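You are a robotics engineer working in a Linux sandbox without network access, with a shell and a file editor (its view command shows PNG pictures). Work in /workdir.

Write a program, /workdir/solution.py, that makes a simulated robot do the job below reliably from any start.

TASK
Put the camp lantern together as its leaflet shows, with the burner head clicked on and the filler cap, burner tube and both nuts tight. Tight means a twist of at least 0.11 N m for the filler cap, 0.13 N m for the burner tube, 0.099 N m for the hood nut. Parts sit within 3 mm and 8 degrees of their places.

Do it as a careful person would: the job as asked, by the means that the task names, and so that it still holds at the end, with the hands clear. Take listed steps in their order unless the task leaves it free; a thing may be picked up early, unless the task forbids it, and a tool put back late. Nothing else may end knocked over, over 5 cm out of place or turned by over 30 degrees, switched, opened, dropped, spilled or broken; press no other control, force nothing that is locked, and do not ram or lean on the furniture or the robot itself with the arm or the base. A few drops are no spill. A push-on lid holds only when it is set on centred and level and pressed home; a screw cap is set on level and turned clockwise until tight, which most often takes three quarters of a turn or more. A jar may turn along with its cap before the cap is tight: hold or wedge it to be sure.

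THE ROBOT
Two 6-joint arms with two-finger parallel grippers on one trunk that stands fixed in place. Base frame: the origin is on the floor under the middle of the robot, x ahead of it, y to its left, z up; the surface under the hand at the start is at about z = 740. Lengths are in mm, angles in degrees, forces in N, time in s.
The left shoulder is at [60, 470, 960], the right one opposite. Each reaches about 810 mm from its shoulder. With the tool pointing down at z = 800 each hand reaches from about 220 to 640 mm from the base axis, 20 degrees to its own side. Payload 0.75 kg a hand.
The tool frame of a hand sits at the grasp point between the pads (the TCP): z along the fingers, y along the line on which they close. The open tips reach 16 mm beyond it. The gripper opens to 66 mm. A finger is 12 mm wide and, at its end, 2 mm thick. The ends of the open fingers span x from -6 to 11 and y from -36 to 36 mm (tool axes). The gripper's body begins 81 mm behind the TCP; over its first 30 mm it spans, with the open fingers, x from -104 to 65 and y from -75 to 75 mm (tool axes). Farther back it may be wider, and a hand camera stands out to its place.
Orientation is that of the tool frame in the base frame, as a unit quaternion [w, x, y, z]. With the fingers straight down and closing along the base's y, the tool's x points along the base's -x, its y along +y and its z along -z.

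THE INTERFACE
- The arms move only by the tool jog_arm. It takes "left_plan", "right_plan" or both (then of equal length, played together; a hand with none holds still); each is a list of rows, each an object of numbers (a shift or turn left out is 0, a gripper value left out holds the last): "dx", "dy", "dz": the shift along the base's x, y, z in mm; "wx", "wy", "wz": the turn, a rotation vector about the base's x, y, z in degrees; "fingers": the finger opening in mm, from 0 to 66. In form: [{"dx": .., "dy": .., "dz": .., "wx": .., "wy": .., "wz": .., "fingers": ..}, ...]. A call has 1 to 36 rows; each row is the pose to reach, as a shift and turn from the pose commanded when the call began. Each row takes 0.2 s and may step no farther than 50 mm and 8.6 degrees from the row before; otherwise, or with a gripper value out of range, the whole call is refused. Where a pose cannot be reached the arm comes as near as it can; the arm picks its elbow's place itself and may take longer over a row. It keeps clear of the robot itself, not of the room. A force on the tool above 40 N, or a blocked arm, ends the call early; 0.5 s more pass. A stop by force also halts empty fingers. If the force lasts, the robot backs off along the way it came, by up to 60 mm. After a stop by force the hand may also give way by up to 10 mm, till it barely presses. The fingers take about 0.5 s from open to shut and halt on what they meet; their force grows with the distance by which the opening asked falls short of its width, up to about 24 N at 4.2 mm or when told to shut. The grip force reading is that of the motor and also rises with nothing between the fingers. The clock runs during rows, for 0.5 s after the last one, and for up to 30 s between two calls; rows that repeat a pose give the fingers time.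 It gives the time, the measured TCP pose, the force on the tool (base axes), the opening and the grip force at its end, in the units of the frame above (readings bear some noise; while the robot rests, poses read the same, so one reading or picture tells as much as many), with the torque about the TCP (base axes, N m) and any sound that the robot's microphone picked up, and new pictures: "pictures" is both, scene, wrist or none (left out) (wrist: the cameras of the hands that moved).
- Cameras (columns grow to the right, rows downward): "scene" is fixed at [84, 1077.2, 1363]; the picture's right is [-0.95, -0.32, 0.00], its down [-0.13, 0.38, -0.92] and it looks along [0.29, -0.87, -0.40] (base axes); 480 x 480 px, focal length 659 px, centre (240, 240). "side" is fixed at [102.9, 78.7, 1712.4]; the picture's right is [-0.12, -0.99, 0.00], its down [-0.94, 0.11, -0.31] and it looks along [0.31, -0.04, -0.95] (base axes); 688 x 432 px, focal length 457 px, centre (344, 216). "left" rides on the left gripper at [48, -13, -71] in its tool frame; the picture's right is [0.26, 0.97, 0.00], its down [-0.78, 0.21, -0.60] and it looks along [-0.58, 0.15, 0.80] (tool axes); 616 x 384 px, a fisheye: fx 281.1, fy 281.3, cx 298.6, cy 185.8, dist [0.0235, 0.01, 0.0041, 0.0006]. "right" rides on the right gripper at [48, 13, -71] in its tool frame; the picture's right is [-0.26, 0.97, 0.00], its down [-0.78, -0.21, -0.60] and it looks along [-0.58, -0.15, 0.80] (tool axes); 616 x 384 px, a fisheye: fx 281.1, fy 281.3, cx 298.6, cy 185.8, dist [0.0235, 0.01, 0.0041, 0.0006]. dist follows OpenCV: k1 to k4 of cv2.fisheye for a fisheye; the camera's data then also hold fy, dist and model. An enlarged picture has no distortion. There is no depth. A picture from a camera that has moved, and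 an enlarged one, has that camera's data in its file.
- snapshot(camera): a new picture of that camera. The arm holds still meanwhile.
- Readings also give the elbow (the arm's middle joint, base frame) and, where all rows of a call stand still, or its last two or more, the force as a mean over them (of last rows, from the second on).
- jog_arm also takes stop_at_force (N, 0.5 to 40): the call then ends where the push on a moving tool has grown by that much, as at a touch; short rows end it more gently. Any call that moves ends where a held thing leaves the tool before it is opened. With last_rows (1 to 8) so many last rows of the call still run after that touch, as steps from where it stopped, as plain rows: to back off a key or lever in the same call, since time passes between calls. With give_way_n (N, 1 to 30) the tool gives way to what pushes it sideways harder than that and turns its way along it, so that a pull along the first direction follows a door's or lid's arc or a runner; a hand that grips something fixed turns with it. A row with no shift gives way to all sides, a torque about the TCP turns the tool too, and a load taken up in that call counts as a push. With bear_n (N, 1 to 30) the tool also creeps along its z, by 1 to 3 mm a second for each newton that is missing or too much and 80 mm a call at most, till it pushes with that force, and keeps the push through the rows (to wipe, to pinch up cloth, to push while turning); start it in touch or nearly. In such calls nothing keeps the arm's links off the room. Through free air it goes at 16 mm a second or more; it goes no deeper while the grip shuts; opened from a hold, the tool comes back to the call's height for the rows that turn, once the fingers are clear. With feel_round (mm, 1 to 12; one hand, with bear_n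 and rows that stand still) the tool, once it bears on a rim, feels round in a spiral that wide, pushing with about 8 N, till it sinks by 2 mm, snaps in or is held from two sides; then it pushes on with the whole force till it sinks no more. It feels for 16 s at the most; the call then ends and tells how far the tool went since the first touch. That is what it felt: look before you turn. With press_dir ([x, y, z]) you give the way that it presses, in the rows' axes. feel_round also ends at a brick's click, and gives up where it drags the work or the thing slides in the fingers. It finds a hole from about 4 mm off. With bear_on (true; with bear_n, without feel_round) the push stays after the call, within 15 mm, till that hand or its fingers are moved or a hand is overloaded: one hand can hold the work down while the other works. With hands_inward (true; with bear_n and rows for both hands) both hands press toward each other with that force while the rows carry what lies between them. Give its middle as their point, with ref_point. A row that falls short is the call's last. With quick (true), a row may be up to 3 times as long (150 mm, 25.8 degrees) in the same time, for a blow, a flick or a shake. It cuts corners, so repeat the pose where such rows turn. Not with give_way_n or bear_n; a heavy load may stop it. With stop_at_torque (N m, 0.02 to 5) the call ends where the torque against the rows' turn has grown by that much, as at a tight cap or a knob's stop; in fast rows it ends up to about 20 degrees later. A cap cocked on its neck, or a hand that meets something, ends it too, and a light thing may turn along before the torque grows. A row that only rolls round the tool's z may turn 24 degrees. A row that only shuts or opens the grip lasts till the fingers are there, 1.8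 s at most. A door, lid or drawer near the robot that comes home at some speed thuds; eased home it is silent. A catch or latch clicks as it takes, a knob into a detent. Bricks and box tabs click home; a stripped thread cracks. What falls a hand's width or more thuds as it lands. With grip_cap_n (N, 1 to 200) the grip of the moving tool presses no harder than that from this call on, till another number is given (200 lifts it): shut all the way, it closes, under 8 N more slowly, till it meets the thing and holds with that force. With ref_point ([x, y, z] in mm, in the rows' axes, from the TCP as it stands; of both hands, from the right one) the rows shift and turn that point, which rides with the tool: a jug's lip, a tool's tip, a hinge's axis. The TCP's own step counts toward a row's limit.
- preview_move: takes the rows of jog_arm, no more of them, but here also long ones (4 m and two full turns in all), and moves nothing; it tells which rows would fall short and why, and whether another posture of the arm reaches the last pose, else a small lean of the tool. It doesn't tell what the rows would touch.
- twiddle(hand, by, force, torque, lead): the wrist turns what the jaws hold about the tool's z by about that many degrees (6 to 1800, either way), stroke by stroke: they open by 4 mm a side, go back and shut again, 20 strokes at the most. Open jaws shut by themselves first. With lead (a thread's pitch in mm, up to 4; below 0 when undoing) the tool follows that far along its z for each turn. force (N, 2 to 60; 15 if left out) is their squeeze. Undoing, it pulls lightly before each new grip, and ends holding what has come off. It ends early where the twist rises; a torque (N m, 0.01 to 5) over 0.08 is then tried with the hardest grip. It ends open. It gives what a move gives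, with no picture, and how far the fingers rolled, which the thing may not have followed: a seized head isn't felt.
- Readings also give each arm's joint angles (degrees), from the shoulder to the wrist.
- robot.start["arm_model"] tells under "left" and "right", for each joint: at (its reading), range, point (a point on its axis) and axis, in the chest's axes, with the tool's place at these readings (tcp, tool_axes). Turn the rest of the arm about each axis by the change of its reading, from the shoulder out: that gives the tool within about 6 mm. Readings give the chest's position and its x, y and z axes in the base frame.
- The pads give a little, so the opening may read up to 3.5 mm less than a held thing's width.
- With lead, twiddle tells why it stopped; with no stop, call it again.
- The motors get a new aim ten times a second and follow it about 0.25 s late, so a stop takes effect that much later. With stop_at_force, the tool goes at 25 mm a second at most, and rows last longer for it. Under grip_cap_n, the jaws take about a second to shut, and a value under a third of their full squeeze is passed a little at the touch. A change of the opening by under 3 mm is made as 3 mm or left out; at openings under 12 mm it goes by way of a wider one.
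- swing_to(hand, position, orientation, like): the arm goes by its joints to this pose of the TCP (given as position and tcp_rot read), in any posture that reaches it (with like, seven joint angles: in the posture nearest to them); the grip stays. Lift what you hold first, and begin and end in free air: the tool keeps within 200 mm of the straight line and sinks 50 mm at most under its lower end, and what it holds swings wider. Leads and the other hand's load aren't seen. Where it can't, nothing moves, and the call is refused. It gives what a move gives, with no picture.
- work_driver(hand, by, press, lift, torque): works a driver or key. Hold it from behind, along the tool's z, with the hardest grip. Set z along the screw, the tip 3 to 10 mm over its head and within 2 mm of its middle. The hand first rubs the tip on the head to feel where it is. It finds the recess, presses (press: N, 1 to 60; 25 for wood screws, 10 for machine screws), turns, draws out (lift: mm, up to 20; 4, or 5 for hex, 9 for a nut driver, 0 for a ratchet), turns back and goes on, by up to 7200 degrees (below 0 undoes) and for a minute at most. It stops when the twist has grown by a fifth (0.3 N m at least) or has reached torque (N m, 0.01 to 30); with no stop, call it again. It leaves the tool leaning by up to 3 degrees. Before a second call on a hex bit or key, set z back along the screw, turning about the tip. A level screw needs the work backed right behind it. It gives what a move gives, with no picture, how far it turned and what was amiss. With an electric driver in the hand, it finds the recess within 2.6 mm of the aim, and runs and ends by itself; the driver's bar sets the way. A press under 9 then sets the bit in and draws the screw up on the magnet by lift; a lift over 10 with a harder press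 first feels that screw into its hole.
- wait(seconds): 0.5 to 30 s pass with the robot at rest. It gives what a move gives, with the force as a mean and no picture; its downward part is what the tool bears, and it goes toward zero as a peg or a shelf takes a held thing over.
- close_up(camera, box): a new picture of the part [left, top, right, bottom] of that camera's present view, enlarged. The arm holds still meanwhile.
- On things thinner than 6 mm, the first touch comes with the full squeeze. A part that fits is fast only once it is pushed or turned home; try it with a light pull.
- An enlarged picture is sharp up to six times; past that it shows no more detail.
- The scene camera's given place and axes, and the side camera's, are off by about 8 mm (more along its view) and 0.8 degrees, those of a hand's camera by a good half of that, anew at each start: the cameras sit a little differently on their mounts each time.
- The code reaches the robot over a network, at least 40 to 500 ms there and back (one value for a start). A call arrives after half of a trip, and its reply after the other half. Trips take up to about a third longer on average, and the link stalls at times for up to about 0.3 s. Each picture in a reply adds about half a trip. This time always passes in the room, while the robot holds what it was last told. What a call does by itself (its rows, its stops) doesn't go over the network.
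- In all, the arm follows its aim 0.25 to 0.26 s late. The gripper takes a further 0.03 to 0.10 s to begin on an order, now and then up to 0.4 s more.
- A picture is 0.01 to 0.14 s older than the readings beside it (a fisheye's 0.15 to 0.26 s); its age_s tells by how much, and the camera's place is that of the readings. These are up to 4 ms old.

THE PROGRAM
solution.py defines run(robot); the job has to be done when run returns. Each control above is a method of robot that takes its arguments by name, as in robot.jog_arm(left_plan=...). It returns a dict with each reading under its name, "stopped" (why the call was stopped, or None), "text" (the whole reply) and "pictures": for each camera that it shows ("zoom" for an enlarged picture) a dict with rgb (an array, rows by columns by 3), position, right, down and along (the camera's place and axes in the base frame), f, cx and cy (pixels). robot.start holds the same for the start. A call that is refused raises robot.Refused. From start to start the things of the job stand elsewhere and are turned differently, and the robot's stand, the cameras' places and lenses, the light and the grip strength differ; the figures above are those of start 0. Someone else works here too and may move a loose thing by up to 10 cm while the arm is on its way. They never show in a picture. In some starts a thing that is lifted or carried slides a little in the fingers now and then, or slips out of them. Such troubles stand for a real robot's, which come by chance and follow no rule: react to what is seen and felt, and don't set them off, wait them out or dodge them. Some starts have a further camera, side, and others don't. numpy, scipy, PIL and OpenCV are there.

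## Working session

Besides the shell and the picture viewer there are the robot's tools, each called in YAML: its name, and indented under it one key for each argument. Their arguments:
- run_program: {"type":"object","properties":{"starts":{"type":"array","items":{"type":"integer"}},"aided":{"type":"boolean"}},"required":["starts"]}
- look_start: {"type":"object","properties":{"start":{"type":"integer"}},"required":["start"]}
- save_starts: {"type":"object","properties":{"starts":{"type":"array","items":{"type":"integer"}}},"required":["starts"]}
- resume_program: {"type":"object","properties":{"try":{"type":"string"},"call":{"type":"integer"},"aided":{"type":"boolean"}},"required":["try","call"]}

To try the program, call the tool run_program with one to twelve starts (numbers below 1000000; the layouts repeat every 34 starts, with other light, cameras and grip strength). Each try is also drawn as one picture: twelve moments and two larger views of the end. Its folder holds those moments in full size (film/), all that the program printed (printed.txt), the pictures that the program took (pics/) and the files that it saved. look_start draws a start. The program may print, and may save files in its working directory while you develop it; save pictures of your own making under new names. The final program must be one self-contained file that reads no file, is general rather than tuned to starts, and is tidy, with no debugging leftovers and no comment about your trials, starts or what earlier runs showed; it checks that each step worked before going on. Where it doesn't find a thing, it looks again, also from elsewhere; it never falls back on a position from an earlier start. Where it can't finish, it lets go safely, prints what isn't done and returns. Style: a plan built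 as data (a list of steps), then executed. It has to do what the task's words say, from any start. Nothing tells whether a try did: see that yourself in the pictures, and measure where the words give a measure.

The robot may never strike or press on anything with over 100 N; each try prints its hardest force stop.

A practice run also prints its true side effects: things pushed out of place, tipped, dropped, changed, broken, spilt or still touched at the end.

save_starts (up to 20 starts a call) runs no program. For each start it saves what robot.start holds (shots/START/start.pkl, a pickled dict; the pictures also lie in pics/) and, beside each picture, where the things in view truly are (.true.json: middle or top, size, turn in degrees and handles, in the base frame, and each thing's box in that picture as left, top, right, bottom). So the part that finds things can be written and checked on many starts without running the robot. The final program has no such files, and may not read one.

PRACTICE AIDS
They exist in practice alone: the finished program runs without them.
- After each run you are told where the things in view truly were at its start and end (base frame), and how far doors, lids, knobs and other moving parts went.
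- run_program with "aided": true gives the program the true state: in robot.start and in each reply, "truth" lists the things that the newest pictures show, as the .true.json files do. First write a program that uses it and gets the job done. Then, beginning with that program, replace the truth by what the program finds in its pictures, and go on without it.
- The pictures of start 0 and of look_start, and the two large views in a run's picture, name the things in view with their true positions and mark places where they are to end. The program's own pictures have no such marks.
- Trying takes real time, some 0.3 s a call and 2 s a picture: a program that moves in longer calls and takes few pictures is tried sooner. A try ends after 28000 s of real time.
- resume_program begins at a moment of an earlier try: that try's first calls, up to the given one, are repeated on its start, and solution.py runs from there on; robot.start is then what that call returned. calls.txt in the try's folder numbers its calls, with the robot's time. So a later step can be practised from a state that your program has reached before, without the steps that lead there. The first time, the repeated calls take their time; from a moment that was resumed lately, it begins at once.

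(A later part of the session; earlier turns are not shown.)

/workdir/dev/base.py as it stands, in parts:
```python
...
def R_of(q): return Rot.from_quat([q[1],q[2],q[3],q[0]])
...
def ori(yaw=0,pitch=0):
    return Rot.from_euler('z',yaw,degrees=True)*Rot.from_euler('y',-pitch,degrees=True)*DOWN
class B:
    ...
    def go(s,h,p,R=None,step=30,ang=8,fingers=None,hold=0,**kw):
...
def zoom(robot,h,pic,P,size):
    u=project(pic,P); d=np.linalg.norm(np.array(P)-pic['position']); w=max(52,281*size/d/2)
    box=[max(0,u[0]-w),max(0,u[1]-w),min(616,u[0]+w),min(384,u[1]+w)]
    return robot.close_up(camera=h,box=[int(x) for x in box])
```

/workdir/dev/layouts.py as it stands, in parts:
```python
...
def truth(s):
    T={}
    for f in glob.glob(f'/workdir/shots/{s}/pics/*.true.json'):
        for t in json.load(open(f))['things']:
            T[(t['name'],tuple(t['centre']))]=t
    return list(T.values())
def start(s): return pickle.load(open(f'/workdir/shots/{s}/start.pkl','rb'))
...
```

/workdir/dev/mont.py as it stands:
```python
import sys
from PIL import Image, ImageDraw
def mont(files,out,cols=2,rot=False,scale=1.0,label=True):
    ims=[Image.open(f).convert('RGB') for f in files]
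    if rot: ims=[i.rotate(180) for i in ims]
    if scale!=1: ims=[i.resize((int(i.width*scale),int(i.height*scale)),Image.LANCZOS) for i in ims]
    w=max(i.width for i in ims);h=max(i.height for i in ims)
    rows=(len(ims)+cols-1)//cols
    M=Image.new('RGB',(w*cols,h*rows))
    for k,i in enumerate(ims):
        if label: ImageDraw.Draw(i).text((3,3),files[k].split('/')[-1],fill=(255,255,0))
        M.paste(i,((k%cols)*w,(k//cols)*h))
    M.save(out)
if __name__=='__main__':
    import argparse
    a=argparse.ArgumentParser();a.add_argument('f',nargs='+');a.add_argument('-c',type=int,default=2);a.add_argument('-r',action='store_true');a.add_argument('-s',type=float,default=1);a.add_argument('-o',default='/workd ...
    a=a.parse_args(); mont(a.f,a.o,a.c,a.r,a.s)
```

run_program:
  starts: [0]

```text
start 0: the program ran to its end; ended at 188 s after 157 calls; force stops 0; side effects: none; picture: runs/007_start0/film.png
truly, at the start (base frame, mm): pump plunger middle [328.0, 154.0, 770.0], turned -85.0 degrees; slotted collar middle [589.0, 296.0, 754.0], turned -55.0 degrees; lantern frame middle [396.0, -55.0, 782.0], turned -89.0 degrees; hard mantle middle [624.0, 165.0, 754.0], turned -100.0 degrees; glass globe middle [542.0, -259.0, 774.0], turned -75.0 degrees; lantern hood middle [575.0, -118.0, 748.0], turned -76.0 degrees; filler cap middle [333.0, 96.0, 774.0], turned -85.0 degrees; burner tube middle [338.0, 38.0, 781.0], turned -85.0 degrees; burner head middle [414.0, 44.0, 774.0], turned -85.0 degrees; hood nut middle [404.0, 160.0, 777.0], turned -85.0 degrees; hood nut middle [409.0, 102.0, 777.0], turned -85.0 degrees; drilled parts block middle [371.0, 99.0, 757.0], turned -85.0 degrees; lantern tank middle [523.0, 50.0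, 789.0], turned -90.0 degrees
truly, at the end (base frame, mm): pump plunger middle [328.0, 154.0, 770.0], turned -85.0 degrees; slotted collar middle [589.0, 296.0, 754.0], turned -55.0 degrees; lantern frame middle [396.0, -55.0, 782.0], turned -89.0 degrees; hard mantle middle [624.0, 165.0, 754.0], turned -100.0 degrees; glass globe middle [542.0, -259.0, 774.0], turned -75.0 degrees; lantern hood middle [575.0, -118.0, 748.0], turned -76.0 degrees; filler cap middle [333.0, 96.0, 774.0], turned -85.0 degrees; burner tube middle [338.0, 38.0, 781.0], turned -85.0 degrees; burner head middle [414.0, 44.0, 774.0], turned -85.0 degrees; hood nut middle [404.0, 160.0, 777.0], turned -85.0 degrees; hood nut middle [409.0, 102.0, 777.0], turned -85.0 degrees; drilled parts block middle [371.0, 99.0, 757.0], turned -85.0 degrees; lantern tank middle [523.0, 50.0, 789.0], turned -90.0 degrees; friction plate middle [460.0, -388.0, 754.0], turned -76.0 degrees; long plate rest middle [460.0, -460.0, 746.0], turned -90.0 degrees; friction plate middle [460.0, -532.0, 754.0], turned -90.0 degrees
cmd [330.  30. 900.] err [ -2.    3.7 -12.5] [ 1.1  1.2 -0.2] F [0.9, -2.8, -1.6] None [58.3, 36.9, 0.0, 68.0, 0.5, 76.8, 25.9]
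left cmd [330.  30. 900.] err [ -2.    3.6 -12.2] [ 1.1  1.3 -0.3] F [0.5, -3.0, -0.8] None [58.3, 36.9, 0.0, 68.0, 0.5, 76.8, 26.7]
left cmd [330.  30. 900.] err [ -1.7   3.3 -12. ] [ 0.9  1.2 -0.3] F [5.4, -8.9, -0.1] None [58.3, 36.8, 0.0, 68.0, 0.5, 76.6, 27.8]
left cmd [330.  30. 900.] err [ -1.3   3.6 -15.7] [ 1.2  1.7 -0.3] F [6.0, -9.9, 0.0] None [58.3, 36.7, 0.0, 68.8, 0.4, 75.5, 27.9]
left cmd [330.  30. 900.] err [ -0.7   4.3 -15.8] [ 1.2  1.6 -0.1] F [6.3, -9.6, -0.4] None [58.4, 36.0, 0.0, 70.2, -0.2, 73.9, 28.2]
left cmd [330.  30. 900.] err [ -0.6   3.7 -16.4] [ 1.2  1.4 -0.1] F [6.5, -9.2, -1.2] None [58.6, 35.5, 0.0, 71.3, -0.8, 72.4, 28.7]
left cmd [330.  30. 900.] err [ -0.9   3.3 -16.6] [ 1.1  1.3 -0.1] F [6.1, -10.2, -1.2] None [58.9, 34.8, 0.0, 72.5, -1.4, 70.8, 29.2]
left cmd [330.  30. 900.] err [ -3.    4.4 -15.3] [ 0.9  1.  -0. ] F [-1.1, 1.9, -2.3] None [58.9, 34.7, 0.0, 72.4, -1.1, 71.6, 29.1]
left cmd [330.  30. 900.] err [-3.3  3.6 -8.6] [ 0.7  0.5 -0.1] F [-3.1, 5.6, -2.3] None [58.9, 34.7, 0.0, 71.1, -0.8, 73.3, 28.9]
left cmd [330.  30. 900.] err [-2.3  3.1 -1.8] [ 0.1  0.3 -0.1] F [-4.8, 6.9, -1.2] None [58.6, 34.7, 0.0, 69.8, -0.2, 74.9, 28.5]
left cmd [330.  30. 900.] err [-2.7  2.5  0.9] [-0.2  0.2 -0.1] F [-6.3, 8.2, -1.0] None [58.5, 35.0, 0.0, 68.7, 0.3, 76.2, 28.3]
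left cmd [330.  30. 900.] err [-3.2  2.3  0.8] [-0.1  0.2 -0.1] F [-5.1, 8.8, -1.1] None [58.3, 35.8, 0.0, 67.3, 0.8, 77.8, 28.0]
left cmd [330.  30. 900.] err [-2.6  2.6  0.6] [-0.3  0.1 -0.1] F [-6.1, 8.0, -1.8] None [58.1, 36.3, 0.0, 66.4, 1.2, 78.8, 27.7]
left cmd [330.  30. 900.] err [-2.8  2.2  0.6] [-0.2  0.1 -0.2] F [-4.8, 8.6, -0.9] None [58.0, 37.2, 0.0, 65.0, 1.6, 80.5, 27.5]
left cmd [330.  30. 900.] err [-3.2  1.6  0.5] [-0.3  0.2 -0.1] F [-6.1, 9.1, -1.7] None [57.8, 37.8, 0.0, 63.8, 2.2, 81.7, 27.2]
left cmd [330.  30. 900.] err [-1.6  1.9 -2.7] [ 0.1  0.7 -0. ] F [3.2, -4.7, 2.7] None [57.8, 38.0, 0.0, 64.2, 2.0, 81.0, 27.2]
left cmd [330.  30. 900.] err [-0.2  2.5 -6.7] [ 0.6  1.1 -0.2] F [5.1, -6.4, 1.0] None [57.8, 38.0, 0.0, 65.0, 1.5, 79.9, 27.3]
left cmd [330.  30. 900.] err [ -0.8   3.1 -12.7] [ 1.1  1.6 -0.3] F [6.3, -9.5, -0.2] None [57.9, 37.9, 0.0, 66.2, 1.2, 78.6, 27.4]
left cmd [330.  30. 900.] err [ -1.5   3.9 -15.1] [ 1.1  1.5 -0.1] F [6.9, -10.6, -1.0] None [58.1, 37.2, 0.0, 68.0, 0.7, 76.6, 27.7]
```

```bash
cd /workdir; head -8 runs/007_start0/printed.txt; python3 -c "import matplotlib" ; cat > dev/kin.py <<'E'
import numpy as np
from scipy.spatial.transform import Rotation as Rot
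IDX=[0,1,3,4,5,6]
class Kin:
    def __init__(s,start,h):
        m=start['arm_model'][h]
        s.c=np.array([0,0,960.])
        s.q0=np.radians(np.array(m['at'])[IDX]); s.pt=np.array(m['point'])[IDX]+s.c
        s.ax=np.array(m['axis'])[IDX]; s.ax/=np.linalg.norm(s.ax,axis=1)[:,None]
        s.tcp=np.array(m['tcp'])+s.c; s.R0=Rot.from_matrix(np.array(m['tool_axes']).T).as_matrix()
    def fk(s,q):
        R=np.eye(3);t=np.zeros(3);A=[];P=[]
        for a,p,d in zip(s.ax,s.pt,q-s.q0):
            A.append(R@a);P.append(R@p+t)
            Q=Rot.from_rotvec(a*d).as_matrix(); t=t+R@(p-Q@p); R=R@Q
        p=R@s.tcp+t;A=np.array(A)
        return p,R@s.R0,np.vstack([np.cross(A,p-np.array(P)).T,A.T])
    def ik(s,p,R,q):
        q=np.array(q,float)
        for i in range(30):
            p1,R1,J=s.fk(q)
            e=np.r_[p-p1,Rot.from_matrix(R@R1.T).as_rotvec()]
            dq=np.linalg.solve(J,e); q+=dq
            if abs(dq).max()<1e-7: break
        return q
def Rq(q): return Rot.from_quat([q[1],q[2],q[3],q[0]]).as_matrix()
E
cat > dev/an1.py <<'E'
import sys,pickle;sys.path.insert(0,'/workdir/dev')
from kin import *; from layouts import start
K=Kin(start(0),'left')
np.set_printoptions(suppress=True,linewidth=200,precision=2)
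for i,l in enumerate(pickle.load(open('runs/007_start0/log.pkl','rb'))):
    r=l['r'];qr=np.radians(np.array(r['left_joint angles'])[IDX])
    q=K.ik(np.array(r['left_position']),Rq(r['left_tcp_rot']),qr); qc=K.ik(l['cmd'],l['R'],qr)
    J=K.fk(q)[2]; tau=J[:3].T@np.array(r['left_contact_force'])/1000+J[3:].T@np.array(r['left_torque'])
    if i<85 or i>120: print(i,l['cmd'],np.array(r['left_position'])-l['cmd'],'dq',np.degrees(qc-qr),'tau',tau)
E
python3 dev/an1.py
```

```text
right cmd [ 300. -300. 1050.] err [4.1 4.3 1. ] [-0.1  0.9 -0.1] F [6.4, 5.0, 3.2] None [35.2, -10.7, 0.0, 103.5, 0.5, 87.9, 35.3]
left cmd [330.  30. 900.] err [-1.6  3.5 -0.3] [0.3 0.6 0.6] F [-5.0, 7.9, -0.8] None [58.3, 35.5, 0.0, 68.0, 0.4, 77.0, 28.8]
[328.4, 31.2, 898.7] [-0.005, 0.257, 0.966, -0.003]
[328.6, 31.0, 898.7] [-0.005, 0.257, 0.966, -0.003]
[328.7, 30.8, 898.6] [-0.005, 0.257, 0.966, -0.003]
left cmd [330.  30. 902.] err [-1.3  0.9 -3.4] [-0.2  0.6  0.2] F [-3.9, 4.6, -0.7] None [58.3, 35.8, 0.0, 67.8, 0.7, 76.6, 28.3]
left cmd [330.  30. 904.] err [-1.6  1.4 -5.3] [-0.   0.7  0.2] F [-1.6, 1.7, 0.1] None [58.3, 35.8, 0.0, 67.8, 0.7, 76.8, 28.3]
left cmd [330.  30. 906.] err [-2.4  2.4 -7.1] [0.2 0.9 0.2] F [-1.7, 4.4, -2.2] None [58.3, 35.8, 0.0, 67.7, 0.7, 77.2, 28.3]
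0 [330.  30. 900.] [-1.6  3.5 -0.3] dq [ 0.16  0.42 -0.75 -0.37 -0.12 -0.39] tau [0.04 1.18 2.96 0.04 2.07 0.02]
1 [330.  30. 902.] [-1.3  0.9 -3.4] dq [ 0.16  0.02 -0.76 -0.67  0.6   0.11] tau [0.47 0.55 1.63 0.17 1.01 0.01]
2 [330.  30. 904.] [-1.6  1.4 -5.3] dq [ 0.16 -0.08 -0.98 -0.67  0.71  0.11] tau [ 0.23 -0.09  0.41  0.07  0.27  0.02]
3 [330.  30. 906.] [-2.4  2.4 -7.1] dq [ 0.16 -0.18 -1.1  -0.67  0.63  0.11] tau [-0.43  1.2   1.68 -0.21  0.71 -0.  ]
4 [330.  30. 908.] [-2.4  2.8 -8.2] dq [ 0.16 -0.27 -1.12 -0.67  0.65  0.11] tau [ 0.11  1.25  2.24 -0.03  1.18 -0.04]
5 [330.  30. 910.] [-2.7  2.9 -9.4] dq [ 0.16 -0.37 -1.25 -0.67  0.67  0.11] tau [ 0.01  1.36  2.12 -0.06  1.03 -0.  ]
6 [330.  30. 912.] [ -2.9   3.3 -10.9] dq [ 0.16 -0.46 -1.38 -0.67  0.69  0.11] tau [0.26 1.63 2.1  0.08 0.89 0.03]
7 [330.  30. 914.] [-2.2  2.6 -9.5] dq [ 0.16 -0.45 -1.01 -0.67  0.51  0.21] tau [ 0.13  1.81  2.18  0.02  0.87 -0.  ]
8 [330.  30. 916.] [ -2.2   2.9 -11. ] dq [ 0.16 -0.53 -1.15 -0.67  0.53  0.21] tau [-0.36  1.63  1.94 -0.19  0.76 -0.03]
9 [330.  30. 918.] [ -2.3   3.  -11.1] dq [ 0.26 -0.62 -0.99 -0.67  0.46  0.21] tau [ 0.53  1.6   1.84  0.15  0.69 -0.03]
10 [330.  30. 920.] [ -2.4   3.5 -12.6] dq [ 0.26 -0.7  -1.24 -0.67  0.49  0.21] tau [ 0.23  1.59  1.67  0.04  0.53 -0.  ]
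11 [330.  30. 918.] [ -2.4   3.1 -10.2] dq [ 0.26 -0.62 -0.89 -0.67  0.16  0.21] tau [ 0.02  0.1  -0.57  0.   -0.48 -0.01]
12 [330.  30. 916.] [-2.1  2.6 -8. ] dq [ 0.26 -0.53 -0.65 -0.67  0.03  0.21] tau [ 0.34  0.07 -0.7   0.1  -0.55 -0.02]
13 [330.  30. 914.] [-1.4  1.7 -5.8] dq [ 0.26 -0.45 -0.41 -0.67  0.01  0.31] tau [ 0.31 -0.32 -0.87  0.11 -0.49  0.  ]
14 [330.  30. 912.] [-0.5  0.9 -4. ] dq [ 0.26 -0.36 -0.18 -0.67 -0.01  0.31] tau [ 0.01 -0.79 -1.48 -0.03 -0.77  0.  ]
15 [330.  30. 910.] [-0.8  1.  -3.3] dq [ 0.26 -0.17 -0.25 -0.67  0.07  0.31] tau [ 0.45 -0.85 -1.69  0.2  -0.93  0.03]
16 [330.  30. 908.] [-1.1  1.3 -3.1] dq [ 0.26 -0.07 -0.42 -0.67  0.15  0.31] tau [-0.27 -1.27 -2.   -0.1  -0.98  0.  ]
17 [330.  30. 906.] [-1.1  1.5 -2.1] dq [ 0.26  0.02 -0.4  -0.67  0.03  0.31] tau [ 0.12 -0.86 -1.53  0.02 -0.78  0.  ]
18 [330.  30. 904.] [-0.5  0.7 -0.9] dq [ 0.26  0.12 -0.28 -0.77  0.11  0.31] tau [-0.05 -0.67 -1.29 -0.02 -0.66  0.01]
19 [330.  30. 902.] [-0.6  0.4  0. ] dq [ 0.26  0.12 -0.26 -0.77  0.1   0.31] tau [ 0.22 -1.   -1.55  0.06 -0.72  0.01]
20 [330.  30. 900.] [-1.4  1.9 -1.1] dq [ 0.26  0.22 -0.75 -0.77  0.28  0.31] tau [-0.22 -0.59 -1.38 -0.13 -0.74  0.  ]
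21 [330.  30. 898.] [-1.4  1.8 -0.7] dq [ 0.26  0.32 -0.74 -0.77  0.27  0.31] tau [ 0.09 -1.15 -1.37  0.05 -0.52 -0.01]
22 [330.  30. 896.] [-1.4  1.6  0.3] dq [ 0.26  0.43 -0.74 -0.77  0.26  0.31] tau [-0.23 -0.84 -1.31 -0.1  -0.59 -0.02]
23 [330.  30. 894.] [-1.1  1.4  1.1] dq [ 0.26  0.54 -0.74 -0.77  0.35  0.31] tau [-0.17 -1.2  -1.41 -0.08 -0.52 -0.03]
24 [330.  30. 892.] [-0.9  0.9  2.1] dq [ 0.26  0.65 -0.74 -0.77  0.44  0.31] tau [ 0.51 -1.42 -1.31  0.18 -0.31 -0.03]
25 [330.  30. 890.] [-0.9  0.5  3.5] dq [ 0.26  0.66 -0.54 -0.77  0.23  0.31] tau [-0.32 -0.76 -0.47 -0.16  0.09  0.  ]
26 [330.  30. 888.] [-1.2  0.7  3.6] dq [ 0.26  0.78 -0.65 -0.77  0.33  0.31] tau [-0.2  -1.52 -1.39 -0.05 -0.32 -0.01]
27 [330.  30. 886.] [-0.7  0.8  4.3] dq [ 0.26  0.79 -0.56 -0.77  0.22  0.31] tau [ 0.19 -0.96 -0.95  0.04 -0.24 -0.03]
28 [330.  30. 884.] [-1.   0.8  4.8] dq [ 0.26  0.91 -0.58 -0.77  0.22  0.31] tau [-0.47 -1.4  -1.36 -0.16 -0.36 -0.01]
29 [330.  30. 882.] [-1.3  1.   4.9] dq [ 0.26  0.93 -0.7  -0.77  0.32  0.31] tau [ 0.27 -1.88 -1.6   0.09 -0.35 -0.02]
30 [330.  30. 880.] [-1.5  1.2  5.2] dq [ 0.26  1.05 -0.92 -0.77  0.32  0.31] tau [ 0.17 -1.81 -1.43  0.04 -0.22 -0.01]
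31 [330.  30. 882.] [-1.7  1.5  2.5] dq [ 0.16  0.83 -1.1  -0.77  0.62  0.31] tau [ 0.03 -0.07  0.97 -0.03  0.78 -0.01]
32 [330.  30. 884.] [-1.9  2.   0.4] dq [ 0.16  0.71 -1.28 -0.77  0.62  0.31] tau [0.03 0.46 1.78 0.02 1.14 0.05]
33 [330.  30. 886.] [-1.9  2.1 -1.6] dq [ 0.26  0.59 -1.46 -0.77  0.92  0.31] tau [-0.45  0.27  0.8  -0.22  0.4   0.01]
34 [330.  30. 888.] [-2.4  3.2 -2.8] dq [ 0.26  0.48 -1.35 -0.77  0.63  0.31] tau [ 0.31  0.89  2.35  0.11  1.43 -0.  ]
35 [330.  30. 890.] [-2.5  3.4 -4.3] dq [ 0.26  0.36 -1.44 -0.77  0.63  0.31] tau [-0.36  1.11  2.55 -0.17  1.49  0.01]
36 [330.  30. 892.] [-2.8  3.6 -5.8] dq [ 0.26  0.25 -1.54 -0.77  0.84  0.31] tau [ 0.17  1.39  2.4   0.03  1.21 -0.  ]
37 [330.  30. 894.] [-3.   4.  -7.3] dq [ 0.26  0.14 -1.64 -0.77  0.85  0.31] tau [ 0.27  1.53  2.37  0.09  1.14 -0.01]
38 [330.  30. 896.] [-3.2  4.2 -9. ] dq [ 0.26  0.03 -1.84 -0.77  0.96  0.31] tau [ 0.15  1.48  1.94  0.05  0.82 -0.02]
39 [330.  30. 898.] [ -3.7   4.8 -10.7] dq [ 0.26 -0.08 -1.94 -0.77  0.97  0.31] tau [ 0.23  1.59  1.92  0.08  0.74 -0.  ]
40 [330.  30. 900.] [ -3.1   4.3 -10.2] dq [ 0.26 -0.18 -1.65 -0.77  0.78  0.31] tau [-0.27  1.2   1.7  -0.11  0.73 -0.01]
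41 [332.  30. 900.] [-4.2  3.8 -7.8] dq [ 0.07  0.05 -1.66 -0.77  0.76  0.22] tau [0.15 1.01 1.71 0.02 0.82 0.01]
42 [334.  30. 900.] [-3.3  1.7 -3.4] dq [ 0.08  0.29 -1.18 -0.77  0.54  0.23] tau [0.1  0.36 2.12 0.04 1.52 0.04]
43 [336.  30. 900.] [-3.   1.9 -1.4] dq [ 0.1   0.52 -1.19 -0.78  0.52  0.25] tau [0.32 1.19 2.87 0.12 1.76 0.02]
44 [338.  30. 900.] [-4.   1.   0.7] dq [-0.09  0.76 -1.12 -0.68  0.41  0.06] tau [0.18 0.53 2.47 0.15 1.74 0.04]
45 [340.  30. 900.] [-4.5  1.7  0.5] dq [-0.07  0.8  -1.35 -0.68  0.5   0.07] tau [-0.11  0.84  2.4   0.02  1.57  0.03]
46 [342.  30. 900.] [-4.8  1.6  0.4] dq [-0.06  0.95 -1.69 -0.68  0.69 -0.01] tau [0.1  0.93 2.97 0.06 1.99 0.01]
47 [344.  30. 900.] [-3.9  1.8  0.2] dq [-0.04  0.9  -1.43 -0.68  0.68  0.1 ] tau [0.11 0.93 2.79 0.08 1.84 0.01]
48 [346.  30. 900.] [-2.9  2.6  1.1] dq [ 0.17  0.85 -1.37 -0.68  0.48  0.22] tau [0.35 0.91 3.04 0.2  2.09 0.05]
49 [348.  30. 900.] [-2.9  1.9  0.1] dq [ 0.09  0.7  -1.13 -0.58  0.38  0.14] tau [-0.04  0.89  2.94 -0.03  2.02  0.02]
50 [350.  30. 900.] [-2.7  1.6  1.1] dq [ 0.11  0.66 -0.98 -0.58  0.28  0.16] tau [0.47 0.76 2.79 0.19 1.96 0.03]
51 [348.  30. 900.] [-0.3  1.7  0.6] dq [ 0.29  0.3  -0.43 -0.58  0.08  0.34] tau [ 0.1  -1.15 -0.81  0.07 -0.04  0.01]
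52 [346.  30. 900.] [-0.8  2.1 -2.9] dq [ 0.27  0.05 -0.67 -0.58  0.18  0.32] tau [-0.47 -1.12 -1.7  -0.17 -0.82  0.02]
53 [344.  30. 900.] [-0.7  2.3 -4.4] dq [ 0.36 -0.2  -0.53 -0.58  0.08  0.3 ] tau [-0.09 -0.76 -1.75 -0.02 -1.02 -0.04]
54 [342.  30. 900.] [-1.3  1.3 -5.2] dq [ 0.24 -0.45 -0.29 -0.58 -0.01  0.29] tau [-0.1  -1.22 -2.14 -0.02 -1.17 -0.02]
55 [340.  30. 900.] [-1.   1.4 -7.6] dq [ 0.23 -0.7  -0.25 -0.58 -0.    0.27] tau [-0.33 -1.22 -2.37 -0.09 -1.35 -0.03]
56 [338.  30. 900.] [ -1.7   2.2 -10.7] dq [ 0.21 -0.84 -0.52 -0.58  0.21  0.36] tau [-0.09 -0.48 -2.33 -0.   -1.67 -0.02]
57 [336.  30. 900.] [ -1.    3.5 -12.9] dq [ 0.3  -1.08 -0.59 -0.58  0.12  0.45] tau [-0.05 -0.74 -2.91 -0.   -2.04 -0.01]
58 [334.  30. 900.] [ -1.2   2.6 -13.5] dq [ 0.28 -1.31 -0.28 -0.57 -0.06  0.43] tau [-0.07  0.03 -2.37  0.04 -1.93  0.  ]
59 [332.  30. 900.] [ -0.4   3.6 -15.4] dq [ 0.37 -1.55 -0.36 -0.57  0.06  0.52] tau [-0.05 -0.78 -3.06  0.01 -2.11 -0.06]
60 [330.  30. 900.] [ -0.6   3.3 -16.6] dq [ 0.36 -1.68 -0.25 -0.57  0.08  0.41] tau [-0.05 -0.64 -3.19  0.04 -2.32 -0.03]
61 [328.  30. 900.] [ -1.    3.4 -17.1] dq [ 0.35 -1.71 -0.35 -0.57  0.11  0.4 ] tau [ 0.4  -0.39 -2.9   0.2  -2.14 -0.02]
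62 [326.  30. 900.] [ -1.2   3.1 -16.5] dq [ 0.24 -1.64 -0.45 -0.57  0.13  0.29] tau [ 0.19 -0.45 -2.99  0.14 -2.21  0.  ]
63 [324.  30. 900.] [ -0.7   3.4 -16.1] dq [ 0.33 -1.56 -0.35 -0.57  0.06  0.38] tau [-0.19 -0.6  -3.03  0.02 -2.15  0.02]
64 [322.  30. 900.] [ -0.8   3.3 -16.6] dq [ 0.32 -1.58 -0.36 -0.57  0.19  0.37] tau [-0.28 -0.74 -3.29 -0.09 -2.27  0.03]
65 [320.  30. 900.] [ -1.    2.8 -15.6] dq [ 0.32 -1.6  -0.18 -0.57  0.03  0.36] tau [-0.27 -0.17 -2.43 -0.09 -1.87 -0.03]
66 [318.  30. 900.] [ -1.1   2.1 -15.7] dq [ 0.21 -1.72  0.   -0.57 -0.04  0.36] tau [ 0.11 -0.32 -2.8   0.09 -2.07  0.  ]
67 [316.  30. 900.] [ -1.7   3.  -16.2] dq [ 0.2  -1.63 -0.42 -0.57  0.2   0.35] tau [-0.07 -0.58 -3.12  0.04 -2.2   0.  ]
68 [314.  30. 900.] [ -1.    3.6 -14.9] dq [ 0.3  -1.44 -0.45 -0.57  0.04  0.45] tau [-0.31  0.05 -2.5  -0.1  -1.96 -0.03]
69 [312.  30. 900.] [ -0.7   3.3 -15. ] dq [ 0.29 -1.55 -0.28 -0.57 -0.01  0.44] tau [-0.22 -0.24 -2.86 -0.05 -2.13 -0.05]
70 [310.  30. 900.] [ -0.6   3.9 -15.5] dq [ 0.39 -1.46 -0.52 -0.57  0.13  0.44] tau [ 0.14 -0.2  -2.99  0.1  -2.26 -0.03]
71 [312.  30. 900.] [ -2.7   4.  -15.4] dq [ 0.19 -1.15 -0.98 -0.57  0.39  0.24] tau [-0.17  1.25 -0.15  0.01 -0.78  0.01]
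72 [314.  30. 900.] [ -4.5   3.7 -14.8] dq [-0.   -0.94 -1.25 -0.57  0.44  0.05] tau [-0.13  1.91  1.6  -0.01  0.33  0.02]
73 [316.  30. 900.] [ -5.    3.5 -13. ] dq [-0.1  -0.73 -1.32 -0.57  0.5   0.05] tau [0.55 1.84 1.58 0.21 0.29 0.03]
74 [318.  30. 900.] [-4.3  2.8 -9.9] dq [ 0.01 -0.52 -1.1  -0.57  0.46  0.06] tau [0.09 1.54 1.83 0.07 0.67 0.05]
75 [320.  30. 900.] [-3.5  2.5 -8.3] dq [ 0.02 -0.3  -1.18 -0.57  0.53  0.16] tau [0.   1.09 2.02 0.04 1.03 0.04]
76 [322.  30. 900.] [-4.3  2.9 -7.8] dq [-0.08 -0.08 -1.46 -0.57  0.69  0.07] tau [0.46 1.45 2.15 0.21 0.99 0.04]
77 [324.  30. 900.] [-3.6  2.6 -5.6] dq [ 0.03  0.14 -1.45 -0.57  0.76  0.08] tau [-0.05  1.5   2.61  0.03  1.35  0.04]
78 [326.  30. 900.] [-3.5  1.6 -3. ] dq [-0.06  0.36 -1.25 -0.57  0.63 -0.01] tau [0.41 1.23 2.92 0.18 1.73 0.02]
79 [328.  30. 900.] [-2.9  2.7 -1.9] dq [ 0.05  0.59 -1.45 -0.57  0.61  0.1 ] tau [0.18 1.21 2.64 0.09 1.52 0.04]
80 [330.  30. 900.] [-2.8  2.5  0.1] dq [ 0.06  0.82 -1.35 -0.57  0.58  0.11] tau [-0.19  0.87  3.02 -0.07  2.   -0.01]
81 [330.  32. 900.] [-2.5  0.5  0.2] dq [ 0.04  0.45 -0.69 -0.57  0.3   0.09] tau [ 0.46 -1.38 -1.65  0.19 -0.65 -0.01]
82 [330.  34. 900.] [-2.7  0.2 -1.6] dq [-0.07  0.08 -0.34 -0.57  0.02 -0.02] tau [ 0.07 -1.28 -1.67  0.04 -0.69  0.  ]
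83 [330.  36. 900.] [-3.7  0.5 -5.4] dq [-0.09 -0.29 -0.5  -0.57  0.14 -0.04] tau [ 0.09 -0.84 -1.99  0.03 -1.13 -0.02]
84 [330.  38. 900.] [-3.   0.4 -7.1] dq [-0.01 -0.65 -0.16 -0.57 -0.14  0.04] tau [-0.19 -0.5  -2.26 -0.07 -1.53  0.01]
121 [330.  30. 900.] [ -3.8   2.4 -16.3] dq [ 0.06 -1.38 -0.85 -0.67  0.48  0.41] tau [-0.04 -0.44 -3.07 -0.12 -2.27 -0.08]
122 [330.  30. 900.] [ -3.    2.8 -16.3] dq [ 0.06 -1.28 -0.85 -0.37  0.48  0.41] tau [ 0.14  0.87 -1.01  0.08 -1.37  0.01]
123 [330.  30. 900.] [ -4.    3.8 -16. ] dq [ 0.06 -1.28 -0.85 -0.47  0.18  0.61] tau [ 0.35  1.93  1.39  0.01  0.12 -0.06]
124 [330.  30. 900.] [ -3.2   2.6 -15.5] dq [ 0.06 -1.28 -0.85 -0.57  0.38  0.51] tau [ 0.56 -0.4  -2.8   0.14 -2.06 -0.02]
125 [330.  30. 900.] [ -2.9   3.8 -15.5] dq [ 0.06 -1.18 -0.85 -0.37  0.28 -0.09] tau [-0.02  1.67  0.97 -0.06 -0.12  0.02]
126 [330.  30. 900.] [ -2.6   2.9 -15. ] dq [ 0.06 -1.18 -0.85 -0.57  0.38  0.11] tau [ 0.11 -0.02 -2.25 -0.03 -1.77 -0.02]
127 [330.  30. 900.] [ -2.8   3.4 -14.8] dq [ 0.16 -1.18 -0.85 -0.57  0.28  0.01] tau [-0.08  0.76 -0.56 -0.1  -0.96 -0.05]
128 [330.  30. 900.] [ -3.3   3.8 -14.4] dq [ 0.16 -1.18 -0.85 -0.57  0.08  0.01] tau [ 0.25  0.87 -0.26  0.05 -0.77  0.01]
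129 [330.  30. 900.] [ -3.1   3.4 -14.1] dq [ 0.16 -1.08 -0.85 -0.68  0.18  0.11] tau [ 0.67  0.48 -1.89  0.2  -1.74 -0.01]
130 [330.  30. 900.] [ -3.1   4.  -13.8] dq [ 0.16 -1.08 -0.85 -0.68  0.08  0.21] tau [0.13 1.95 1.79 0.   0.46 0.02]
131 [330.  30. 900.] [ -3.2   4.2 -13.3] dq [ 0.16 -1.08 -0.75 -0.68 -0.12  0.21] tau [ 0.17  2.07  1.6   0.04  0.24 -0.  ]
132 [330.  30. 900.] [ -2.9   3.  -12.7] dq [ 0.16 -0.98 -0.76 -0.78  0.08  0.31] tau [ 0.11  0.59 -0.51  0.02 -0.62  0.01]
133 [330.  30. 900.] [ -2.    3.7 -12.7] dq [ 0.16 -0.98 -0.75 -0.48  0.08  0.31] tau [ 0.16 -0.57 -2.24  0.09 -1.53 -0.04]
134 [330.  30. 900.] [ -2.    3.7 -12.5] dq [ 0.16 -0.98 -0.75 -0.48  0.08  0.51] tau [ 0.38  0.59 -0.36  0.1  -0.6  -0.02]
135 [330.  30. 900.] [ -2.    3.6 -12.2] dq [ 0.16 -0.98 -0.75 -0.48  0.08  0.71] tau [ 0.61  0.22 -0.53  0.17 -0.55 -0.02]
136 [330.  30. 900.] [ -1.7   3.3 -12. ] dq [ 0.16 -0.88 -0.75 -0.47  0.28  0.61] tau [ 0.05 -0.53 -2.68 -0.03 -1.91 -0.02]
137 [330.  30. 900.] [ -1.3   3.6 -15.7] dq [ 0.35 -1.45 -0.37 -0.87 -0.01  0.81] tau [ 0.04 -0.71 -3.08  0.08 -2.14  0.  ]
138 [330.  30. 900.] [ -0.7   4.3 -15.8] dq [ 0.43 -1.4  -0.61 -0.78  0.21  0.84] tau [-0.18 -0.51 -2.98 -0.04 -2.14  0.02]
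139 [330.  30. 900.] [ -0.6   3.7 -16.4] dq [ 0.42 -1.54 -0.56 -0.7   0.33  0.69] tau [-0.35 -0.05 -2.67 -0.12 -2.04 -0.01]
140 [330.  30. 900.] [ -0.9   3.3 -16.6] dq [ 0.32 -1.46 -0.63 -0.63  0.56  0.56] tau [ 0.1  -0.14 -2.93  0.11 -2.21 -0.02]
141 [330.  30. 900.] [ -3.    4.4 -15.3] dq [ 0.12 -0.74 -1.66 -0.4   1.13  0.29] tau [-0.06  1.17  1.13 -0.04  0.27  0.03]
142 [330.  30. 900.] [-3.3  3.6 -8.6] dq [-0.07 -0.1  -1.51 -0.18  0.81  0.14] tau [-0.18  1.45  2.31 -0.1   1.12  0.04]
143 [330.  30. 900.] [-2.3  3.1 -1.8] dq [ 0.05  0.55 -1.37 -0.27  0.59  0.21] tau [0.24 0.97 2.5  0.02 1.52 0.01]
144 [330.  30. 900.] [-2.7  2.5  0.9] dq [-0.04  0.92 -1.45 -0.27  0.68  0.11] tau [0.53 0.99 2.94 0.18 1.93 0.03]
145 [330.  30. 900.] [-3.2  2.3  0.8] dq [-0.02  0.8  -1.25 -0.29  0.48  0.12] tau [-0.13  0.99  2.86 -0.1   1.85  0.01]
146 [330.  30. 900.] [-2.6  2.6  0.6] dq [-0.    1.   -1.57 -0.22  0.89  0.16] tau [ 0.53  1.35  3.02  0.1   1.83 -0.  ]
147 [330.  30. 900.] [-2.8  2.2  0.6] dq [-0.08  0.81 -1.42 -0.15  0.61  0.12] tau [-0.2   0.86  2.65 -0.16  1.77 -0.  ]
148 [330.  30. 900.] [-3.2  1.6  0.5] dq [-0.06  0.94 -1.48 -0.3   0.84  0.19] tau [ 0.28  1.33  3.13 -0.03  1.97 -0.03]
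149 [330.  30. 900.] [-1.6  1.9 -2.7] dq [ 0.12  0.01 -0.62 -0.55  0.11  0.42] tau [-0.18 -1.58 -2.09  0.07 -0.94  0.04]
150 [330.  30. 900.] [-0.2  2.5 -6.7] dq [ 0.3  -0.7  -0.17 -0.52 -0.21  0.56] tau [-0.49 -0.87 -2.27 -0.08 -1.43 -0.01]
151 [330.  30. 900.] [ -0.8   3.1 -12.7] dq [ 0.38 -1.3  -0.15 -0.69 -0.32  0.72] tau [-0.2  -0.57 -2.89 -0.02 -2.12  0.  ]
152 [330.  30. 900.] [ -1.5   3.9 -15.1] dq [ 0.36 -1.28 -0.75 -0.67  0.28  0.71] tau [-0.17 -0.29 -3.09 -0.   -2.39  0.01]Traceback (most recent call last):
  File "<string>", line 1, in <module>
    import matplotlib
ModuleNotFoundError: No module named 'matplotlib'
```

```bash
cd /workdir
cat >> dev/base.py <<'E'
import pickle
class Log:
    def __init__(s,b): s.b=b; s.L=[]
    def add(s,tag,h,pic):
        L=s.b.last
        s.L.append(dict(tag=tag,h=h,pic={k:v for k,v in pic.items() if k!='rgb'},png=cv2.imencode('.png',pic['rgb'])[1],r={k:v for k,v in L.items() if k not in('pictures','text')}))
    def box(s,tag,h,box):
        r=s.b.r.close_up(camera=h,box=[int(x) for x in box]); s.add(tag,h,r['pictures']['zoom'])
    def cam(s,h):
        L=s.b.last; p=dict(s.b.r.start['pictures'][h]); S=s.b.r.start
        T=R_of(L[h+'_tcp_rot'])*R_of(S[h+'_tcp_rot']).inv()
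        p['position']=np.array(L[h+'_position'])+T.apply(p['position']-np.array(S[h+'_position']))
        for k in('right','down','along'): p[k]=T.apply(p[k])
        return p
    def at(s,tag,h,P,size):
        r=zoom(s.b.r,h,s.cam(h),P,size); s.add(tag,h,r['pictures']['zoom'])
    def save(s): pickle.dump(s.L,open('log.pkl','wb'))
E
cat dev/base.py > solution.py; cat >> solution.py <<'E'
def run(robot):
    b=B(robot); g=Log(b)
    # own fingers over the leaflet-free table
    b.go('left',[330,330,950],ori(-30,0)); b.go('right',[300,-280,900],ori(30,0))
    for h in('left','right'):
        for gap in (66,44,24,0):
            b.go(h,b.cmd[h][0],fingers=gap,hold=4)
            g.box('own',h,[150,20,450,320])
    # the right fingers seen from the left camera
    b.go('right',[300,-20,930],ori(90,0),fingers=30)
    b.go('left',[300,130,930],ori(-90,50),fingers=66)
    for yaw in (90,45,0,-45,-90,135,180):
        b.go('right',[300,-20,930],ori(yaw,0))
        g.at('other%d'%yaw,'left',[300,-20,960],170)
    g.save()
E
```

```text
(no output)
```

run_program:
  starts: [23]

```text
start 23: the program ran to its end; ended at 46 s after 34 calls; force stops 0; side effects: none; picture: runs/008_start23/film.png
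truly, at the start (base frame, mm): pump plunger middle [482.0, 226.0, 770.0], turned -89.0 degrees; slotted collar middle [668.0, 239.0, 754.0], turned -80.0 degrees; lantern frame middle [480.0, -137.0, 782.0], turned -71.0 degrees; hard mantle middle [668.0, 116.0, 754.0], turned -68.0 degrees; glass globe middle [591.0, -295.0, 774.0], turned -62.0 degrees; lantern hood middle [621.0, -148.0, 748.0], turned -96.0 degrees; filler cap middle [483.0, 168.0, 774.0], turned -89.0 degrees; burner tube middle [484.0, 110.0, 781.0], turned -89.0 degrees; burner head middle [560.0, 112.0, 774.0], turned -89.0 degrees; hood nut middle [558.0, 228.0, 777.0], turned -89.0 degrees; hood nut middle [559.0, 170.0, 777.0], turned -89.0 degrees; drilled parts block middle [521.0, 169.0, 757.0], turned -89.0 degrees; lantern tank middle [523.0, 0.0, 789.0], turned -90.0 degrees
truly, at the end (base frame, mm): pump plunger middle [482.0, 226.0, 770.0], turned -89.0 degrees; slotted collar middle [668.0, 239.0, 754.0], turned -80.0 degrees; lantern frame middle [480.0, -137.0, 782.0], turned -71.0 degrees; hard mantle middle [668.0, 116.0, 754.0], turned -68.0 degrees; glass globe middle [591.0, -295.0, 774.0], turned -62.0 degrees; lantern hood middle [621.0, -148.0, 748.0], turned -96.0 degrees; filler cap middle [483.0, 168.0, 774.0], turned -89.0 degrees; burner tube middle [484.0, 110.0, 781.0], turned -89.0 degrees; burner head middle [560.0, 112.0, 774.0], turned -89.0 degrees; hood nut middle [558.0, 228.0, 777.0], turned -89.0 degrees; hood nut middle [559.0, 170.0, 777.0], turned -89.0 degrees; lantern tank middle [523.0, 0.0, 789.0], turned -90.0 degrees; drilled parts block middle [521.0, 169.0, 757.0], turned -89.0 degrees
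330. 330. 950.] err [-1.1 -1.9  1.2] [-0.3  0.8  0.2] F [5.7, -4.2, 0.5] None [27.5, -5.8, 0.0, 118.1, 0.6, 68.4, -2.6]
right cmd [ 300. -280.  900.] err [-1.5 -0.2  0.6] [0.4 1.2 0. ] F [4.7, 4.4, 0.2] None [37.9, -1.1, 0.0, 123.5, 1.1, 58.3, 7.2]
left cmd [330. 330. 950.] err [-1.9 -1.   0.6] [-0.2  0.9  0.1] F [4.6, -2.3, 0.4] None [27.4, -5.9, 0.0, 118.3, 0.6, 68.4, -2.8]
left cmd [330. 330. 950.] err [-2.  -0.9  0.5] [-0.3  0.8  0.1] F [5.5, -2.7, -0.4] None [27.4, -6.0, 0.0, 118.4, 0.6, 68.3, -2.8]
left cmd [330. 330. 950.] err [-1.9 -0.4  0.2] [-0.3  0.8  0.2] F [5.0, -2.7, -0.7] None [27.2, -6.1, 0.0, 118.5, 0.6, 68.2, -2.9]
left cmd [330. 330. 950.] err [-1.9 -0.4  0.2] [-0.3  0.7  0.2] F [4.5, -2.7, -1.3] None [27.2, -6.1, 0.0, 118.5, 0.6, 68.2, -2.9]
right cmd [ 300. -280.  900.] err [-3.  -2.4 -0.5] [ 0.4  1.3 -0.1] F [2.3, 2.7, -1.1] None [37.7, -1.3, 0.0, 124.0, 1.2, 58.1, 7.1]
right cmd [ 300. -280.  900.] err [-3.  -2.5 -0.3] [ 0.2  1.  -0.1] F [2.0, 1.7, -2.3] None [37.8, -1.4, 0.0, 124.1, 1.0, 58.1, 7.4]
right cmd [ 300. -280.  900.] err [-3.2 -2.2 -0.2] [ 0.3  1.  -0.2] F [2.6, 1.7, -1.0] None [37.8, -1.4, 0.0, 124.1, 1.1, 58.1, 7.3]
right cmd [ 300. -280.  900.] err [-3.1 -2.5 -0.1] [ 0.4  1.2 -0.1] F [4.1, 3.2, -0.5] None [37.7, -1.5, 0.0, 124.1, 1.2, 58.1, 7.1]
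right cmd [300. -20. 930.] err [-1.8 -6.4  0.4] [-0.1  1.5 -0.6] F [-5.8, -10.5, -1.3] None [61.2, 32.3, 0.0, 67.5, 1.3, 80.9, -28.4]
left cmd [300. 130. 930.] err [-2.4  4.5  3.4] [ 0.   0.8 -0.1] F [-4.6, 3.7, 1.4] None [37.3, 2.7, 0.0, 127.9, 72.7, 40.2, -107.9]
right cmd [300. -20. 930.] err [-1.4 -4.2  1.1] [ 0.2  1.3 -0.4] F [-4.9, -8.4, -1.6] None [61.4, 32.6, 0.0, 67.0, 1.2, 81.0, -28.5]
right cmd [300. -20. 930.] err [-0.3 -3.3  1. ] [0.4 0.9 0.2] F [0.2, -0.3, 0.6] None [61.4, 32.6, 0.0, 66.9, 1.0, 80.6, 16.0]
right cmd [300. -20. 930.] err [-0.1 -2.  -0.9] [ 0.2 -0.2  0.3] F [2.8, 4.9, 2.3] None [61.8, 32.6, 0.0, 67.4, 0.0, 79.8, 61.4]
right cmd [300. -20. 930.] err [-0.7 -3.7 -1.6] [-0.6 -0.5  0.2] F [-0.9, -3.7, -0.1] None [62.1, 32.6, 0.0, 67.5, -0.7, 80.1, 107.0]
right cmd [300. -20. 930.] err [-1.2 -3.1  0.8] [-1.5 -0.5  0.2] F [-0.6, -2.3, 1.2] None [62.4, 33.2, 0.0, 66.0, -1.2, 81.9, 152.3]
right cmd [300. -20. 930.] err [-1.5 -3.1  1. ] [ -1.3   1.7 112.7] F [-4.1, -8.6, -1.1] None [62.3, 33.6, 0.0, 65.3, -1.0, 82.6, 174.7]
right cmd [300. -20. 930.] err [ 1.  -2.5 -0.8] [ -1.3   0.9 111.3] F [-1.5, -4.6, -0.7] None [62.1, 33.6, 0.0, 65.6, -1.0, 81.8, 130.8]
```

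```bash
cd /workdir; ls runs/008_start23/pics/*zoom.png | wc -l; python3 dev/mont.py $(ls runs/008_start23/pics/*zoom.png | head -8) -o dev/m1.png -c 4 -s 0.7;  python3 dev/mont.py -r $(ls runs/008_start23/pics/*zoom.png | tail -n +9 | head -6) -o dev/m2.png -c 3 -s 0.8
```

```text
15
```

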